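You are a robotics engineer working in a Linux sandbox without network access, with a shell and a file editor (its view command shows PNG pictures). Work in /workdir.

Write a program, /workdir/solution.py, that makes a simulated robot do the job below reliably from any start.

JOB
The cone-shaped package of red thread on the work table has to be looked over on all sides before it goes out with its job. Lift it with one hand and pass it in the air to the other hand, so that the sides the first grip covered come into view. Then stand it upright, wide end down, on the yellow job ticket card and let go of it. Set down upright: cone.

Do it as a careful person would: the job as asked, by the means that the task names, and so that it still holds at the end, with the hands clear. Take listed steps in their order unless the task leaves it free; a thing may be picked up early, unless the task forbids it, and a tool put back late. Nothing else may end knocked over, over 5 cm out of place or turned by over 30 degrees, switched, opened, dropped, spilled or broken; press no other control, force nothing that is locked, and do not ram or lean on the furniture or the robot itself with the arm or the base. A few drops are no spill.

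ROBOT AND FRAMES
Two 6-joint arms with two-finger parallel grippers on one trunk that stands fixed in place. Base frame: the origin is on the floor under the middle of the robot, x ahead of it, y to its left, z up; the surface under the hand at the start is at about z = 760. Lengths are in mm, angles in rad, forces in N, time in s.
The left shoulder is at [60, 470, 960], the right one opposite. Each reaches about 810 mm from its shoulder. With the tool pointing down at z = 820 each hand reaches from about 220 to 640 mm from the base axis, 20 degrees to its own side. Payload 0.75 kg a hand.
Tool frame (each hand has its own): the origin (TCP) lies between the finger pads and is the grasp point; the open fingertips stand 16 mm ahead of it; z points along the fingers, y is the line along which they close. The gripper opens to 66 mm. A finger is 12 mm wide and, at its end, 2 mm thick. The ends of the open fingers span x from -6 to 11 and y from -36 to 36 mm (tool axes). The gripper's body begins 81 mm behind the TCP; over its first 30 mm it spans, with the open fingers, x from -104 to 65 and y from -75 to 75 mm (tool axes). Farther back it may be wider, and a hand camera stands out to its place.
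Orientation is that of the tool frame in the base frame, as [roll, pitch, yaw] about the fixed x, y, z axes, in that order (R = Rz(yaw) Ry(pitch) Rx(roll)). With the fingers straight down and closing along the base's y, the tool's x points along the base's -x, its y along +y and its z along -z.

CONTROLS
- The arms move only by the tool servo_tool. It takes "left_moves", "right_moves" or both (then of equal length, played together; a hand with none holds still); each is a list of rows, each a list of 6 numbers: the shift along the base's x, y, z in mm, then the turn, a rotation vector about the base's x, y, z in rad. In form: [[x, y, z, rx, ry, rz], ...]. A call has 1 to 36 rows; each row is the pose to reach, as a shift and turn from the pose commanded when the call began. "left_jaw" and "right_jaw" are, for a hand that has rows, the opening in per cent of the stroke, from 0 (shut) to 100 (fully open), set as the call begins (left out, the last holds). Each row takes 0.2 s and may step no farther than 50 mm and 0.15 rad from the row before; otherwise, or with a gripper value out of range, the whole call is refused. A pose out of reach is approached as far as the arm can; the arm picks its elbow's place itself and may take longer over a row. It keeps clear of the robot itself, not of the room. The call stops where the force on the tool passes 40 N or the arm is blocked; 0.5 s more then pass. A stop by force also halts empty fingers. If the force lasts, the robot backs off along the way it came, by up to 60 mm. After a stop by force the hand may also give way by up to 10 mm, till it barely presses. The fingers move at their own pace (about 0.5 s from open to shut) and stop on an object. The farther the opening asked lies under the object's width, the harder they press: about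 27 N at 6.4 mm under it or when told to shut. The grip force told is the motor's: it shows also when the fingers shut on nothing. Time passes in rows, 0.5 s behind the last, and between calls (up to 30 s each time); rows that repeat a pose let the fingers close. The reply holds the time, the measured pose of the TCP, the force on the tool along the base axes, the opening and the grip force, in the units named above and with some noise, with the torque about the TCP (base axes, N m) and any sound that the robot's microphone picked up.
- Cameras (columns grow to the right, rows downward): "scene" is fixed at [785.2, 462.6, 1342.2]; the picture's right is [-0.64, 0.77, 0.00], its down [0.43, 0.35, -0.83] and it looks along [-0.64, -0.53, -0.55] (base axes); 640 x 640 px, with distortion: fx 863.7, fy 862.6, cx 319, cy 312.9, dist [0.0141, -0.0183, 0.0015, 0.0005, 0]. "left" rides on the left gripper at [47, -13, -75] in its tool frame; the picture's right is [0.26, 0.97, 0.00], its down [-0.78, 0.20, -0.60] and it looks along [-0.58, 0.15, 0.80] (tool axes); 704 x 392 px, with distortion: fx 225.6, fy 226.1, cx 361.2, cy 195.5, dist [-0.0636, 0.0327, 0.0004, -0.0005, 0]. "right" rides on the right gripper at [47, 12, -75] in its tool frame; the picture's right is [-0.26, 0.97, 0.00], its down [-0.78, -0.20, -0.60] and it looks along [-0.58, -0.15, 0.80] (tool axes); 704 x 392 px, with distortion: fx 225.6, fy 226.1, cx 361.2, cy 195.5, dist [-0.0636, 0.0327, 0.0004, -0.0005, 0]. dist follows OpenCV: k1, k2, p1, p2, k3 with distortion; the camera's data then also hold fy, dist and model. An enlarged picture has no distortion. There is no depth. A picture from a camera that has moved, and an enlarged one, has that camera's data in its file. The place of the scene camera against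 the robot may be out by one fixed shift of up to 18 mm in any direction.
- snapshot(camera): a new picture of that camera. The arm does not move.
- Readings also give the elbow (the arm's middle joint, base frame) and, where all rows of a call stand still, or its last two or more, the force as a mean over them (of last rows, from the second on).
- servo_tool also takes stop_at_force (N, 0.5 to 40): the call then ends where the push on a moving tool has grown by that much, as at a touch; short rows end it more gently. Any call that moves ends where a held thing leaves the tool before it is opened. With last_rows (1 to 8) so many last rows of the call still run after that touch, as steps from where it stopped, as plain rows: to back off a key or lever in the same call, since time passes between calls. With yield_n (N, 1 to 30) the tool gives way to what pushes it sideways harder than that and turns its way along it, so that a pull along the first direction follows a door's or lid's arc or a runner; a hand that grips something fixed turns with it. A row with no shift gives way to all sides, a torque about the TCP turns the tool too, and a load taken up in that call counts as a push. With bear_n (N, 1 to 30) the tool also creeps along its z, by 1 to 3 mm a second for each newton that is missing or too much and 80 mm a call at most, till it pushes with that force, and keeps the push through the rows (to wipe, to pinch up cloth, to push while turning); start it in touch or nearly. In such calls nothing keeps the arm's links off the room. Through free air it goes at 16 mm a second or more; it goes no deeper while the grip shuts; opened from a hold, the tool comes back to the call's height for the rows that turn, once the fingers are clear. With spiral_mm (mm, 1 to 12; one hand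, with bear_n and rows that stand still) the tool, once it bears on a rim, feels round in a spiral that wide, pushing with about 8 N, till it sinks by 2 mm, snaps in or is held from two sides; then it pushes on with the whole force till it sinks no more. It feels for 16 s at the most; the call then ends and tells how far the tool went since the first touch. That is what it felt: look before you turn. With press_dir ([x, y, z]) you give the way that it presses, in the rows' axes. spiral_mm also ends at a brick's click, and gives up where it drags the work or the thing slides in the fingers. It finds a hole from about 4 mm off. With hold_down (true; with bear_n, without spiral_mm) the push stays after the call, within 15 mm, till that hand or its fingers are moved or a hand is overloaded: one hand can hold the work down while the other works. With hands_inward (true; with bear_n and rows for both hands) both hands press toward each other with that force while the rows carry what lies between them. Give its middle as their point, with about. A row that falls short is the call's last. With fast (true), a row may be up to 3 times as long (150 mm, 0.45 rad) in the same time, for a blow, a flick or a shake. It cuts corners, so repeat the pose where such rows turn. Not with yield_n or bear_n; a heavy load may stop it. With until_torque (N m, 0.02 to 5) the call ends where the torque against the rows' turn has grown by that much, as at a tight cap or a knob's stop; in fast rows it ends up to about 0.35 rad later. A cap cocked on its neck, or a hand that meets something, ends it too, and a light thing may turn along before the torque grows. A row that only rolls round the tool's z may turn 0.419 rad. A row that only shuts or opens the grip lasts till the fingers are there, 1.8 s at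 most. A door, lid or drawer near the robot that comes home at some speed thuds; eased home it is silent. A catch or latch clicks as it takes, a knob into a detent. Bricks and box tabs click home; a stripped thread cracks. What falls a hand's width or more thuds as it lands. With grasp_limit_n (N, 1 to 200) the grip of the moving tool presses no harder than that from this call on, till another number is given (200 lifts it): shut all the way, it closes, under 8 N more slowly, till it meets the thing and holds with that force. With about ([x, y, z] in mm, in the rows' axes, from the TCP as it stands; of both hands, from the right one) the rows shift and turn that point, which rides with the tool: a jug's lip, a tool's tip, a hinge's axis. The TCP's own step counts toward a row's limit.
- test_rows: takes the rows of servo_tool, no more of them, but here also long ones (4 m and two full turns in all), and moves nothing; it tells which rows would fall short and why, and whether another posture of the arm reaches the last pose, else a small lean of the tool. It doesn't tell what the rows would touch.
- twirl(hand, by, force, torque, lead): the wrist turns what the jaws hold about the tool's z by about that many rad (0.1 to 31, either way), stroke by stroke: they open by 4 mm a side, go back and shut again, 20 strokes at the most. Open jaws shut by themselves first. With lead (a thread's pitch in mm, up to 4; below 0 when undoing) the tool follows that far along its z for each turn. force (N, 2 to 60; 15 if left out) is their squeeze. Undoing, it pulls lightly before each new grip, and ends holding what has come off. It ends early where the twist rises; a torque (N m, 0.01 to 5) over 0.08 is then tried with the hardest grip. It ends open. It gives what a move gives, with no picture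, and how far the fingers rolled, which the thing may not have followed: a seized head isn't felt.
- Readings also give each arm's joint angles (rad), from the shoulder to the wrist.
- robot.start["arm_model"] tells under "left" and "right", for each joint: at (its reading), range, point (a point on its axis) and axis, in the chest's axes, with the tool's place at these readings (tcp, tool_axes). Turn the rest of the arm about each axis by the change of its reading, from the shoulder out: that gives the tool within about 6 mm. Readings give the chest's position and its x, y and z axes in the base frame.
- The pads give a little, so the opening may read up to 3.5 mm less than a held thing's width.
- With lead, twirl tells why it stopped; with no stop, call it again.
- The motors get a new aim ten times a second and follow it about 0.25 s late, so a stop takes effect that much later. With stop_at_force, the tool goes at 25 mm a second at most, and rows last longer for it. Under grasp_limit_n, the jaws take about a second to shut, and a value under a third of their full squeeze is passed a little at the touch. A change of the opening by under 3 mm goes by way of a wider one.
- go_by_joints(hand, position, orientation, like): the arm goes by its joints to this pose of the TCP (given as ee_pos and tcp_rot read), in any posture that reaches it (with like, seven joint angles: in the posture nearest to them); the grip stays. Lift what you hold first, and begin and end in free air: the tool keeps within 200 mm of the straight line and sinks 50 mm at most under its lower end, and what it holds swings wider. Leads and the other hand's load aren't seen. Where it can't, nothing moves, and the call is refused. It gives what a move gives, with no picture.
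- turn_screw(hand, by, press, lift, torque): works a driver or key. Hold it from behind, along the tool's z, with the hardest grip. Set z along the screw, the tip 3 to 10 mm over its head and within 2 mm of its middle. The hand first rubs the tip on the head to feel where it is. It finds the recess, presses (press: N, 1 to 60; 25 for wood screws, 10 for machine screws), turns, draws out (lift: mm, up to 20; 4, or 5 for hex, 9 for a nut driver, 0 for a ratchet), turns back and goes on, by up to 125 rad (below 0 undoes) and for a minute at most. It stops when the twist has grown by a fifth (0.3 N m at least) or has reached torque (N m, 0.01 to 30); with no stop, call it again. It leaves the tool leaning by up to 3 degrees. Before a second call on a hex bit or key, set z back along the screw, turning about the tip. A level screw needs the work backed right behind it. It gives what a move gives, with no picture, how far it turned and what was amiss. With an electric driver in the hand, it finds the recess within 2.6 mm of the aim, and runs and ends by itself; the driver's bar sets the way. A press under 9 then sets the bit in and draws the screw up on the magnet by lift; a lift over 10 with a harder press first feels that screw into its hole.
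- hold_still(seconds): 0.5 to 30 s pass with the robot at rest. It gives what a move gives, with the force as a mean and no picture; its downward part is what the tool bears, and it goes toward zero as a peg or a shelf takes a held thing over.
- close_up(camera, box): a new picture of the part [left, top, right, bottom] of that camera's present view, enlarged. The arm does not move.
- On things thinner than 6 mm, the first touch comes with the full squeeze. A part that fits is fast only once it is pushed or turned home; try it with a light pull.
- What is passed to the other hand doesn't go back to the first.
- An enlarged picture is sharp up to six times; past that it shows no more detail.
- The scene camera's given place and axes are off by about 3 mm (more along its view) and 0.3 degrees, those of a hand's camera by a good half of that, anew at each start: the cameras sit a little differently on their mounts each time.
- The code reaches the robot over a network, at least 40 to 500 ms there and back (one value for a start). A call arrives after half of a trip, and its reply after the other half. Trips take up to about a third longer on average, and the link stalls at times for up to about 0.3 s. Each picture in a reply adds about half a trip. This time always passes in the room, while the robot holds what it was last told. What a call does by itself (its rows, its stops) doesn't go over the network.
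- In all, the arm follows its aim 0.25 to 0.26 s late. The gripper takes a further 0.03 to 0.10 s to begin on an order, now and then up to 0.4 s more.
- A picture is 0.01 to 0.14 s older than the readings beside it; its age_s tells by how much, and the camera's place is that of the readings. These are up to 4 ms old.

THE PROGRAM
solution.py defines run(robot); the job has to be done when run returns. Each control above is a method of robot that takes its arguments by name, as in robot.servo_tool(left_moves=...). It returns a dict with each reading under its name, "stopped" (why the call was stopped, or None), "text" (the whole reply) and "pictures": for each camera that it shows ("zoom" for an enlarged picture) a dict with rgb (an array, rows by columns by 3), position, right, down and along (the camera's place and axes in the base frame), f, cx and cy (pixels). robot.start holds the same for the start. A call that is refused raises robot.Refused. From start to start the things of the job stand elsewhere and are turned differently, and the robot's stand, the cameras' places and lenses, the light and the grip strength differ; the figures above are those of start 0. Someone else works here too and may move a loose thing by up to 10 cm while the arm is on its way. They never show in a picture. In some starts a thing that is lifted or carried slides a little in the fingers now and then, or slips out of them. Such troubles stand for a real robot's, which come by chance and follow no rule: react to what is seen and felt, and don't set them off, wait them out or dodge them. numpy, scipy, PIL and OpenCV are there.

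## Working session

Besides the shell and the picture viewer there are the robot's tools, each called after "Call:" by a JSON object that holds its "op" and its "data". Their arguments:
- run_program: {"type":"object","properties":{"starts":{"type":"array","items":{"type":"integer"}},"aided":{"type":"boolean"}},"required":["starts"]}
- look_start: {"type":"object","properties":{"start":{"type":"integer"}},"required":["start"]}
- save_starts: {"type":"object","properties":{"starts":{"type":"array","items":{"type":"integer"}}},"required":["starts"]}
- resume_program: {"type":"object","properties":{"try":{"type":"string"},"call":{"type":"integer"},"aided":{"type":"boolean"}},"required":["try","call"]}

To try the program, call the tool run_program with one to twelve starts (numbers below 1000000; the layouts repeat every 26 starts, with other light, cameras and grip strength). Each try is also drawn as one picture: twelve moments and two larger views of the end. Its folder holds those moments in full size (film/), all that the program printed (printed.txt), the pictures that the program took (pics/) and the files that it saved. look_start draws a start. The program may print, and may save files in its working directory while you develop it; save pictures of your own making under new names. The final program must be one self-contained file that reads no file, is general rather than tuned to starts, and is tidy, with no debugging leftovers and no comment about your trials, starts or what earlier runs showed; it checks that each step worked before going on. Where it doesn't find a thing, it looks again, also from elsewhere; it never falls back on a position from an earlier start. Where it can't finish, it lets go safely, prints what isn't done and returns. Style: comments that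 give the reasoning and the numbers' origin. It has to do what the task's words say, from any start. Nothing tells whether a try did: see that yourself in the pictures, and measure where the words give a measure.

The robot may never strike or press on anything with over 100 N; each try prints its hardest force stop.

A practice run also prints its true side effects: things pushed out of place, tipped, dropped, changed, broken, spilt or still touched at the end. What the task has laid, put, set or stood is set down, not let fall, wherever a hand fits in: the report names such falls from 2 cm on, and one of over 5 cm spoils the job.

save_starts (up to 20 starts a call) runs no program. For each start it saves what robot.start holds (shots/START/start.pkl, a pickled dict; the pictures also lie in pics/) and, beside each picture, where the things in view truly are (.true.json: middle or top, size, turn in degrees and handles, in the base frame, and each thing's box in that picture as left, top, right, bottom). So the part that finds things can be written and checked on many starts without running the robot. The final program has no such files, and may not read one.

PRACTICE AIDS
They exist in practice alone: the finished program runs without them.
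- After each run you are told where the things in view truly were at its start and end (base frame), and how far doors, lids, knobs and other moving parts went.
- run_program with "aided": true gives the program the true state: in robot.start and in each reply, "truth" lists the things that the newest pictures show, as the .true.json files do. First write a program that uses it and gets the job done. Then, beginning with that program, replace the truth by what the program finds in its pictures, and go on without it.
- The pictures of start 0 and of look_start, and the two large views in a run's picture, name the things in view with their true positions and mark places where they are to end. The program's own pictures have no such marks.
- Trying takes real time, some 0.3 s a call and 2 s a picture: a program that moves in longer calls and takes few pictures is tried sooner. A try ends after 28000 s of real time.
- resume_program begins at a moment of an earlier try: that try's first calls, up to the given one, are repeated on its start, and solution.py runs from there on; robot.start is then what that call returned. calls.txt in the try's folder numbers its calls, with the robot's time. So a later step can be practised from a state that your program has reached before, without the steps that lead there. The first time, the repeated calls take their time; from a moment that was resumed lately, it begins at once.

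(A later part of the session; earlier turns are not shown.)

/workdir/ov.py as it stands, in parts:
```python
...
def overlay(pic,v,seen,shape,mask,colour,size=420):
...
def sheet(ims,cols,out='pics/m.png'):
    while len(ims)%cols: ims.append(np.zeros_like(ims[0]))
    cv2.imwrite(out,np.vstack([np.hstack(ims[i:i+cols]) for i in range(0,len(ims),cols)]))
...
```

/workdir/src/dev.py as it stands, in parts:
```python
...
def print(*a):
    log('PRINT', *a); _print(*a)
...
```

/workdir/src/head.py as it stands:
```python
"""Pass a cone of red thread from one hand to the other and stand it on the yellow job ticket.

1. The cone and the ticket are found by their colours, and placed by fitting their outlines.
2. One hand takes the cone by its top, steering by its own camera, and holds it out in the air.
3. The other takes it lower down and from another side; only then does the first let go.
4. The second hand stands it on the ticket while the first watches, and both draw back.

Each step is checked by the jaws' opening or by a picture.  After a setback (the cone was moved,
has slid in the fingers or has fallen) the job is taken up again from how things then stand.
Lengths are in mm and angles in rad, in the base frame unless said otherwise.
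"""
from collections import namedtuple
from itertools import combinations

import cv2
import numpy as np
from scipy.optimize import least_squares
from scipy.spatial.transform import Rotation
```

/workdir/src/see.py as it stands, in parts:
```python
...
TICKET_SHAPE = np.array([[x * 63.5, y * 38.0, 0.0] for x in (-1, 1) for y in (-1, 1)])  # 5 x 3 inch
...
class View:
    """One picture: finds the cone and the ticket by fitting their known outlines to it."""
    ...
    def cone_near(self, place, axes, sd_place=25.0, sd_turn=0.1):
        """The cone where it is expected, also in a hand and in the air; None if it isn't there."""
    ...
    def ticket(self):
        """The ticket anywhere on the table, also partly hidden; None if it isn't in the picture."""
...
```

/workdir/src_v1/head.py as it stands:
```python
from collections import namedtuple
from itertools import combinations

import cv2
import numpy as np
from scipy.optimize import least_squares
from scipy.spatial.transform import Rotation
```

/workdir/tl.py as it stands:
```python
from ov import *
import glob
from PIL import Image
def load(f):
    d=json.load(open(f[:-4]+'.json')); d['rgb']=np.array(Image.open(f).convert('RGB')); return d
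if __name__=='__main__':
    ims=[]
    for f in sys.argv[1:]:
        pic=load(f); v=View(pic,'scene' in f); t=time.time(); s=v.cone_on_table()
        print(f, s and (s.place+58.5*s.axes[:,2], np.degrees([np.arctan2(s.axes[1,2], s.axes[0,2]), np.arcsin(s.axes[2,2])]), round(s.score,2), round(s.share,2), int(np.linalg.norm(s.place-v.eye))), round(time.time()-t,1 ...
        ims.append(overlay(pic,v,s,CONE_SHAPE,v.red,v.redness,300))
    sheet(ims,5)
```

View /workdir/pics/m.png

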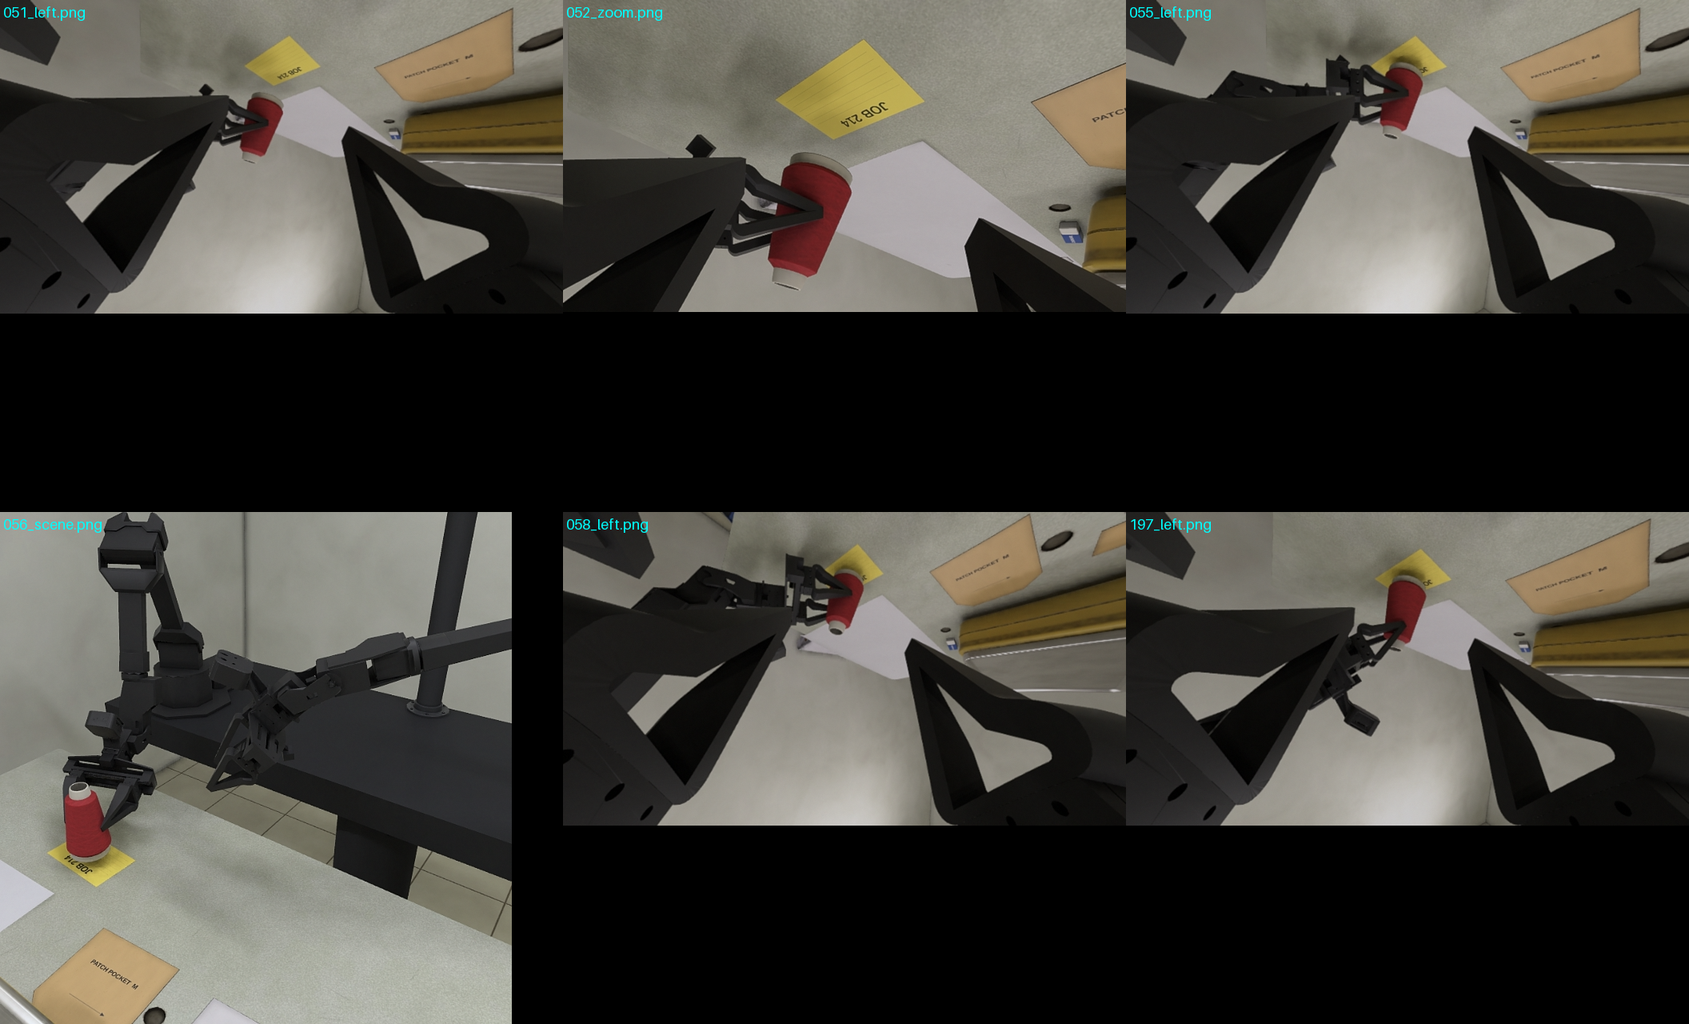

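```bash
cd /workdir; cat > tg.py <<'EOF'
from tl import *
import ov
g = ov.__dict__
_best = g['best_of']
def spy(fits, share):
    print('    fits', [(round(f.score,2), round(f.share,2)) for f in fits])
    return _best(fits, share)
g['best_of'] = spy
ims=[]
for f in sys.argv[1:]:
    pic=load(f); v=View(pic,'scene' in f); print(f)
    t=v.ticket(); print('  ticket', t and t.place)
    c=v.cone_near(np.array([487,-285,775.]),np.eye(3),40.,.15); print('  cone', c and c.place)
    ims.append(overlay(pic,v,t,TICKET_SHAPE,v.yellow,v.yellowness,300))
sheet(ims,4)
EOF
P=runs/024_start37/pics; python3 tg.py $P/{055_left,056_scene,058_left,124_left,125_scene,127_left,197_left,198_scene,200_left,201_zoom,204_left,211_left}.png
```

```text
runs/024_start37/pics/055_left.png
    fits [(np.float64(0.79), np.float64(0.68)), (np.float64(0.2), np.float64(0.68))]
  ticket None
    fits [(np.float64(0.94), np.float64(0.77))]
  cone [ 491.9 -293.5  785.6]
runs/024_start37/pics/056_scene.png
    fits [(np.float64(0.78), np.float64(0.6)), (np.float64(0.76), np.float64(0.6))]
  ticket None
    fits [(np.float64(0.96), np.float64(0.97))]
  cone [ 492.6 -298.5  779.4]
runs/024_start37/pics/058_left.png
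    fits [(np.float64(0.78), np.float64(0.54)), (np.float64(0.28), np.float64(0.72))]
  ticket None
    fits [(np.float64(0.92), np.float64(0.75))]
  cone [ 494.2 -296.5  784.9]
runs/024_start37/pics/124_left.png
    fits [(np.float64(0.78), np.float64(0.67)), (np.float64(0.15), np.float64(0.67))]
  ticket None
    fits [(np.float64(0.93), np.float64(0.79))]
  cone [ 492.1 -297.6  783.3]
runs/024_start37/pics/125_scene.png
    fits [(np.float64(0.78), np.float64(0.59)), (np.float64(0.76), np.float64(0.59))]
  ticket None
    fits [(np.float64(0.96), np.float64(0.96))]
  cone [ 492.6 -300.9  778.6]
runs/024_start37/pics/127_left.png
    fits [(np.float64(0.79), np.float64(0.63)), (np.float64(-0.21), np.float64(0.63))]
  ticket None
    fits [(np.float64(0.92), np.float64(0.75))]
  cone [ 495.  -300.4  782.9]
runs/024_start37/pics/197_left.png
    fits [(np.float64(0.77), np.float64(0.67)), (np.float64(0.19), np.float64(0.68))]
  ticket None
    fits [(np.float64(0.93), np.float64(0.82))]
  cone [ 490.6 -296.1  785.3]
runs/024_start37/pics/198_scene.png
    fits [(np.float64(0.8), np.float64(0.62)), (np.float64(-4.23), np.float64(0.22))]
  ticket None
    fits [(np.float64(0.96), np.float64(0.98))]
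  cone [ 491.3 -299.9  780.3]
runs/024_start37/pics/200_left.png
    fits [(np.float64(0.83), np.float64(0.67)), (np.float64(-0.13), np.float64(0.68))]
  ticket [ 489.7 -297.5  771.6]
    fits [(np.float64(0.92), np.float64(0.78))]
  cone [ 493.5 -299.4  784.7]
runs/024_start37/pics/201_zoom.png
    fits [(np.float64(0.83), np.float64(0.63)), (np.float64(-0.18), np.float64(0.62))]
  ticket [ 490.6 -298.   771. ]
    fits [(np.float64(0.97), np.float64(0.83))]
  cone [ 492.  -296.1  788. ]
runs/024_start37/pics/204_left.png
    fits [(np.float64(0.84), np.float64(0.55)), (np.float64(-0.14), np.float64(0.54))]
  ticket [ 490.9 -298.5  771.1]
    fits [(np.float64(0.92), np.float64(0.78))]
  cone [ 494.5 -302.8  766.5]
runs/024_start37/pics/211_left.png
    fits [(np.float64(0.82), np.float64(0.54)), (np.float64(-0.14), np.float64(0.55))]
  ticket [ 491.  -298.2  771. ]
    fits [(np.float64(0.93), np.float64(0.97))]
  cone [ 495.  -302.8  765. ]
```

View /workdir/pics/m.png

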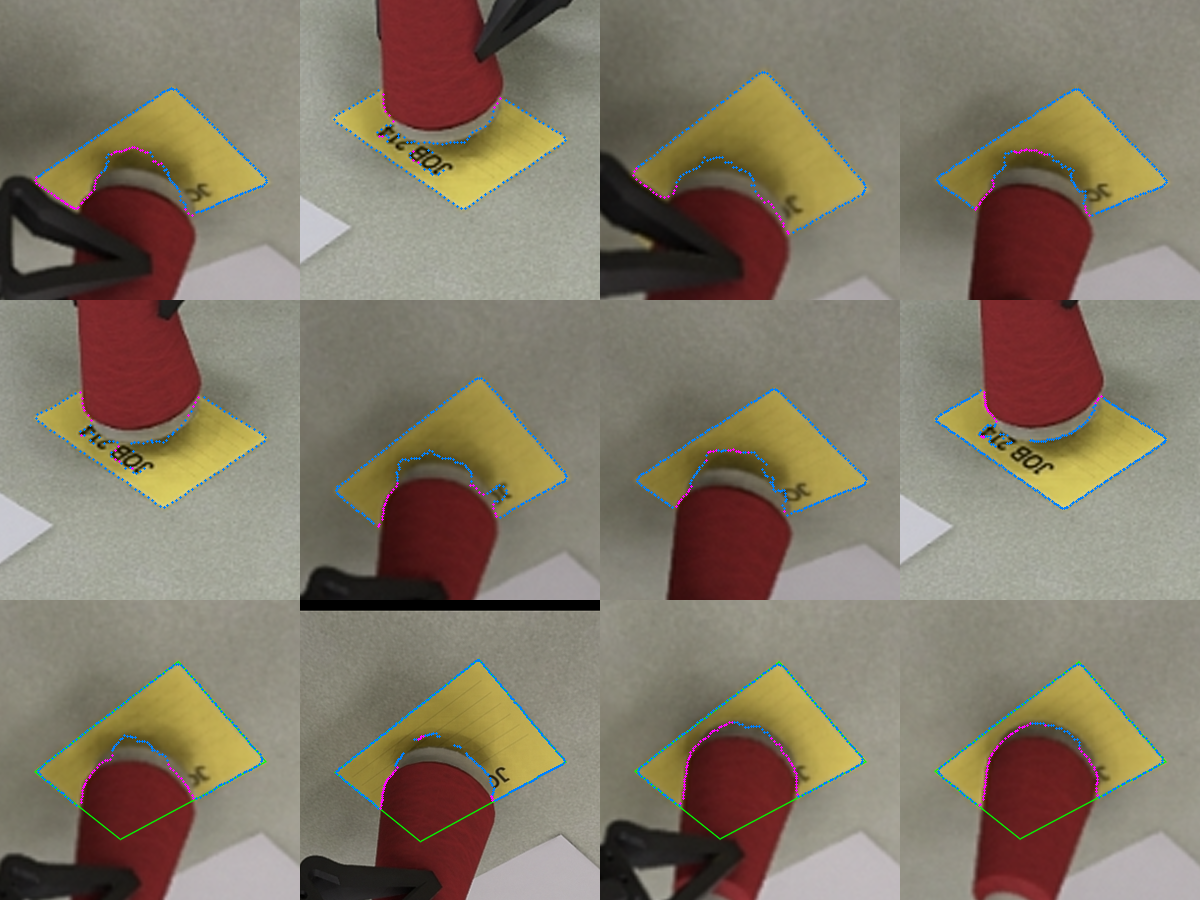

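```bash
cd /workdir && ls && cat mk.sh && wc -l src/*.py && cat src/head.py src/see.py
```

```text
clr.py
clr2.py
col.py
good_014.py
good_024.py
grip.py
lag.py
mk.sh
mont.py
ov.py
pics
plat.py
prof.py
runs
shots
solution.py
src
src_v1
start0
summ.py
t2.py
t3.py
t4.py
tg.py
tl.py
tmeet.py
tsee.py
tsee2.py
#!/bin/bash
cat src/head.py src/see.py src/arm.py src/job.py "$@" > solution.py; python3 -c "import ast;ast.parse(open('solution.py').read())"
  208 src/arm.py
   56 src/dev.py
   19 src/head.py
   18 src/inj_blind.py
   33 src/inj_drop.py
   37 src/inj_topple.py
    8 src/inj_zoom.py
  421 src/job.py
  251 src/see.py
   26 src/x1.py
 1077 total
"""Pass a cone of red thread from one hand to the other and stand it on the yellow job ticket.

1. The cone and the ticket are found by their colours, and placed by fitting their outlines.
2. One hand takes the cone by its top, steering by its own camera, and holds it out in the air.
3. The other takes it lower down and from another side; only then does the first let go.
4. The second hand stands it on the ticket while the first watches, and both draw back.

Each step is checked by the jaws' opening or by a picture.  After a setback (the cone was moved,
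has slid in the fingers or has fallen) the job is taken up again from how things then stand.
Lengths are in mm and angles in rad, in the base frame unless said otherwise.
"""
from collections import namedtuple
from itertools import combinations

import cv2
import numpy as np
from scipy.optimize import least_squares
from scipy.spatial.transform import Rotation

# ----------------------------------------------------------------------------- the things
TABLE = 760.0                       # height of the table top (from the job's description)
UP = np.array([0.0, 0.0, 1.0])
# The cone as (height over its foot, radius), measured in an enlarged picture: the red winding,
# and the white ends of the tube under and over it.
WINDING = [(9.5, 30.3), (13.6, 33.7), (98.5, 22.8), (103.9, 15.5)]
FOOT = [(0.0, 31.4), (9.5, 30.3)]
NOSE = [(103.9, 15.5), (117.0, 13.5)]
RIM = FOOT[0][1]
TAPER = np.arctan2(33.7 - 22.8, 98.5 - 13.6)


def rings(profile):
    turn = np.linspace(0, 2 * np.pi, 48, endpoint=False)
    return np.vstack([np.c_[r * np.cos(turn), r * np.sin(turn), h + 0 * turn] for h, r in profile])


CONE_SHAPE, FOOT_SHAPE, NOSE_SHAPE = rings(WINDING), rings(FOOT), rings(NOSE)
TICKET_SHAPE = np.array([[x * 63.5, y * 38.0, 0.0] for x in (-1, 1) for y in (-1, 1)])  # 5 x 3 inch

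# A thing as one picture shows it: `place` is the middle of the cone's foot or of the ticket,
# `axes` its rotation (z along the cone's axis or the ticket's normal), `score` how well it
# fits (1 at best), and `share` how much of it is in sight.
Seen = namedtuple("Seen", "place axes score share")


def unit(v):
    return v / np.linalg.norm(v)


def turned(rotvec):
    return Rotation.from_rotvec(rotvec).as_matrix()


def angle(a, b):
    return float(np.arccos(np.clip(unit(a) @ unit(b), -1, 1)))


def swing(a, b):
    """The shortest rotation that takes direction a to direction b."""
    normal = np.cross(a, b)
    return turned(normal / max(np.linalg.norm(normal), 1e-9) * angle(a, b))


def cone_width(height):
    return 2 * float(np.interp(height, *zip(*WINDING)))


def in_work_area(point):
    """Ahead of the trunk and within what the two arms can reach."""
    return 200 < point[0] < 850 and abs(point[1]) < 900


# ----------------------------------------------------------------------------- seeing
def hull_distance(points, corners):
    """Signed distance (positive outside) of 2-D points from the corners' convex hull."""
    start = corners[cv2.convexHull(corners.astype(np.float32), returnPoints=False)[:, 0]]
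    side = np.roll(start, -1, axis=0) - start
    normal = side[:, ::-1] * [1, -1] / np.maximum(np.linalg.norm(side, axis=1), 1e-9)[:, None]
    return (points @ normal.T - (start * normal).sum(1)).max(1)


class View:
    """One picture: finds the cone and the ticket by fitting their known outlines to it."""

    def __init__(self, picture, fixed):
        self.eye = np.array(picture["position"], float)
        self.axes = np.array([picture[k] for k in ("right", "down", "along")], float)
        self.f = picture["f"]
        self.lens = np.array([[self.f, 0, picture["cx"]],
                              [0, picture.get("fy", self.f), picture["cy"]], [0, 0, 1]])
        self.dist = np.array(picture.get("dist", np.zeros(5)), float)
        # How far the camera's told pose may be out, in rad and in mm of the table's height:
        # the scene camera by 0.3 degrees and a shift, a hand's camera by 2 to 6 degrees.
        self.sd_turn, self.sd_height = (0.01, 10.0) if fixed else (0.07, 20.0)
        rgb = cv2.GaussianBlur(np.asarray(picture["rgb"], np.float32), (0, 0), 0.7)
        # Table, walls and floor are near grey, so the bright dull pixels give the light's colour.
        some = rgb[::4, ::4].reshape(-1, 3)
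        top = some.max(1)
        dull = some[(some.min(1) > 0.62 * top) & (top > 70) & (top < 250)]
        white = np.median(dull, axis=0) if len(dull) > 50 else np.full(3, 150.0)
        r, g, b = np.moveaxis(rgb * (white.mean() / white).astype(np.float32), 2, 0)
        # The thread has three times as much red as green or blue; wood and the manila patterns
        # have far less, and orange things lack the blue.
        self.redness = r - (g + b) / 2
        self.red = (r > 1.7 * np.maximum(g, b)) & (self.redness > 18) & (g - b < 0.2 * (r - b))
        # (r - g) / (r - b) is under 0.2 on the ticket, even overexposed, and over 0.4 on manila.
        self.yellowness = g - b - 1.2 * np.maximum(r - g, 0)
        self.yellow = (b < 0.84 * g) & (r - g < 0.29 * (r - b)) & (g < 1.15 * r) & (g > 80)
        # What may stand in front of a thing: the black robot, and the cone before the ticket.
        self.in_front = (np.maximum(r, g) < 0.5 * white.mean()) | self.red

    def flat(self, points):
        """Points of the base frame in an ideal picture (pixels from the optical axis)."""
        q = (points - self.eye) @ self.axes.T
        return self.f * q[:, :2] / np.maximum(q[:, 2:], 10.0)

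    def pixels(self, points):
        rays = np.c_[np.clip(self.flat(points) / self.f, -1.8, 1.8), np.ones(len(points))]
        return cv2.projectPoints(rays, np.zeros(3), np.zeros(3), self.lens, self.dist)[0][:, 0]

    def undistorted(self, pixels):
        pixels = np.asarray(pixels, float).reshape(-1, 1, 2)
        return self.f * cv2.undistortPoints(pixels, self.lens, self.dist)[:, 0]

    def on_level(self, flat, height):
        """Where the rays through ideal picture points meet a level plane; None if one doesn't."""
        rays = np.c_[flat / self.f, np.ones(len(flat))] @ self.axes
        reach = (height - self.eye[2]) / np.minimum(rays[:, 2], -1e-9)
        return self.eye + reach[:, None] * rays if ((0 < reach) & (reach < 3000)).all() else None

    def cover(self, points):
        """The mask of the points' convex outline, and its whole area, in the picture or not."""
        hull = cv2.convexHull(self.pixels(points).round().astype(np.int32))
        mask = cv2.fillConvexPoly(np.zeros(self.red.shape, np.uint8), hull, 1)
        return mask > 0, max(cv2.contourArea(hull), 1.0)

    @staticmethod
    def blobs(mask, most):
        """The largest patches of a mask; parts split by a thin line or by print count as one."""
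        mask = cv2.morphologyEx(mask.astype(np.uint8), cv2.MORPH_OPEN, np.ones((3, 3), np.uint8))
        count, labels = cv2.connectedComponents(cv2.dilate(mask, np.ones((5, 5), np.uint8)))
        areas = np.bincount(labels[mask > 0], minlength=count)
        return [(labels == k) & (mask > 0) for k in np.argsort(-areas)[:most] if areas[k] > 120]

    def outline(self, blob, colour):
        """Sub-pixel points round a patch, and which of them border on something in front."""
        contours = cv2.findContours(blob.astype(np.uint8), cv2.RETR_EXTERNAL, cv2.CHAIN_APPROX_NONE)
        points = np.vstack(contours[0])[:, 0]
        points = points[((points > 4) & (points < np.array(blob.shape[::-1]) - 5)).all(1)]
        points = points[::1 + len(points) // 300]
        if len(points) < 20:
            return None
        slope = np.gradient(cv2.GaussianBlur(blob.astype(np.float32), (0, 0), 2.0))
        normal = -np.stack([s[points[:, 1], points[:, 0]] for s in slope[::-1]], axis=1)
        normal /= np.maximum(np.linalg.norm(normal, axis=1, keepdims=True), 1e-9)
        steps = np.arange(-4, 4.1, 0.5)
        line = (points[:, None] + steps[None, :, None] * normal[:, None]).astype(np.float32)
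        level = cv2.remap(colour, line[..., 0], line[..., 1], cv2.INTER_LINEAR)
        inner, outer = level[:, :5].max(1), level[:, -2:].mean(1)
        # The edge is where the colour has fallen half way, whatever the blur.
        above = level - (inner + outer)[:, None] / 2
        last = np.minimum(len(steps) - 1 - np.argmax(above[:, ::-1] > 0, axis=1), len(steps) - 2)
        a, b = (above[np.arange(len(points)), last + k] for k in (0, 1))
        edge = points + normal * (steps[last] + 0.5 * a / np.maximum(a - b, 1e-3))[:, None]
        within, beyond = (tuple(line[:, k].round().astype(int).T[::-1]) for k in (0, -1))
        good = blob[within] & ~blob[beyond] & (inner - outer > 10) & (b <= 0)
        if good.sum() < 20:
            return None
        return self.undistorted(edge[good]), self.in_front[beyond][good]

    def fit(self, blob, outline, shape, place, axes, sd_place, sd_turn):
        """Move a shape from a guess, held by the given spreads, till it matches the outline."""
        edge, maybe_cut = outline
        spread = np.r_[sd_place, sd_turn]
        weight = np.sqrt(40 / len(edge)) / 0.5      # worth about 40 points good to half a pixel
        outermost = hull_distance(edge, edge) > -2.0

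        def placed(points, x):
            return place + x[:3] + points @ (turned(x[3:]) @ axes).T

        def end_in_front(x):        # the white end of the tube that hides part of the winding
            over = (turned(x[3:]) @ axes)[:, 2] @ (self.eye - place - x[:3])
            if shape is not CONE_SHAPE or WINDING[0][0] < over < WINDING[-1][0]:
                return None
            return NOSE_SHAPE if over > WINDING[0][0] else FOOT_SHAPE

        def misfit(x, tolerance, used, end):
            out = hull_distance(edge, self.flat(placed(shape, x)))
            if end is not None:
                out = np.maximum(out, -hull_distance(edge, self.flat(placed(end, x))))
            # No colour can lie outside the outline, but anything in front may cut into it.
            cut = np.where(maybe_cut, 0.3, 1.0) * out / np.sqrt(1 + (out / tolerance) ** 2)
            spill = out / (1 + (out / (2 * tolerance)) ** 2) ** 0.25
            return np.r_[weight * used * np.where(out < 0, cut, spill), x / spread]

        x = np.zeros(6)
        # First roughly, by the outermost points, then by all, with ever less room for strays.
        for tolerance, fine in ((20.0, False), (4.0, False), (3.0, True), (1.0, True)):
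            end = end_in_front(x) if fine else None
            x = least_squares(misfit, x, x_scale=[1] * 3 + [0.02] * 3, max_nfev=20, ftol=1e-4,
                              args=(tolerance, outermost | fine, end)).x
        # A good fit holds the whole patch, has no background inside, and stays near the guess.
        cover, area = self.cover(placed(shape, x))
        if end_in_front(x) is not None:
            hidden = cover & self.cover(placed(end_in_front(x), x))[0]
            cover, area = cover & ~hidden, max(area - hidden.sum(), 1.0)
        held = (blob & cover).sum()
        score = held / blob.sum() * held / max((cover & (blob | ~self.in_front)).sum(), 1)
        score -= 0.01 * np.sum((x / spread) ** 2)
        return Seen(place + x[:3], turned(x[3:]) @ axes, score, held / area)

    def cone_near(self, place, axes, sd_place=25.0, sd_turn=0.1):
        """The cone where it is expected, also in a hand and in the air; None if it isn't there."""
        zone = self.cover(place + CONE_SHAPE @ axes.T)[0]
        parts = [b for b in self.blobs(self.red, 5) if (b & zone).any()]
        outline = parts and self.outline(np.any(parts, axis=0), self.redness)
        if not outline:
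            return None
        return best_of([self.fit(np.any(parts, axis=0), outline, CONE_SHAPE, place, axes,
                                 [sd_place] * 3, [sd_turn] * 3)], share=0.2)

    def cone_on_table(self):
        """The cone anywhere on the table, standing or lying; None if it isn't in the picture."""
        spread = [60, 60, self.sd_height]
        fits = []
        for blob in self.blobs(self.red, 3):
            outline = self.outline(blob, self.redness)
            # The winding's middle is 53 mm up the axis, where it has a radius of 29.
            centre = self.undistorted(np.argwhere(blob).mean(0)[::-1])
            standing, lying = self.on_level(centre, TABLE + 53), self.on_level(centre, TABLE + 29)
            if outline is None or standing is None or not in_work_area(standing[0]):
                continue
            fits.append(self.fit(blob, outline, CONE_SHAPE, standing[0] - 53 * UP, np.eye(3),
                                 spread, [self.sd_turn] * 3))
            if fits[-1].score > 0.9:
                continue
            for heading in np.arange(6) * np.pi / 3:
                axes = turned(heading * UP) @ turned([0, np.pi / 2 + TAPER, 0])
                fits.append(self.fit(blob, outline, CONE_SHAPE, lying[0] - 53 * axes[:, 2], axes,
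                                     spread, [self.sd_turn + 0.02] * 2 + [1.0]))
        return best_of(fits, share=0.55)

    def ticket(self):
        """The ticket anywhere on the table, also partly hidden; None if it isn't in the picture."""
        fits = []
        parts = self.blobs(self.yellow, 4)
        # The cone in front of it may cut the ticket in two.
        for blob in parts + [a | b for a, b in combinations(parts[:3], 2)]:
            outline = self.outline(blob, self.yellowness)
            rim = outline and self.on_level(outline[0], TABLE)
            if rim is None or not in_work_area(rim.mean(0)):
                continue
            centre, sides, degrees = cv2.minAreaRect(rim[:, :2].astype(np.float32))
            if not 60 < max(sides) < 220:
                continue
            heading = np.radians(degrees + (90 if sides[0] < sides[1] else 0))
            for axes in turned(heading * UP), turned((heading + np.pi / 2) * UP):
                fits.append(self.fit(blob, outline, TICKET_SHAPE, np.r_[centre, TABLE], axes,
                                     [60, 60, self.sd_height], [self.sd_turn] * 2 + [1.0]))
                if fits[-1].score > 0.9:
                    break
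        return best_of(fits, share=0.35)


def best_of(fits, share):
    """The best fit that shows at least that share of the thing.  Blur and print cost a true fit
    up to a tenth of its score; the wrong shape or pose loses well over a fifth."""
    return max((f for f in fits if f.score > 0.8 and f.share > share),
               key=lambda f: f.score + 0.1 * f.share, default=None)
```

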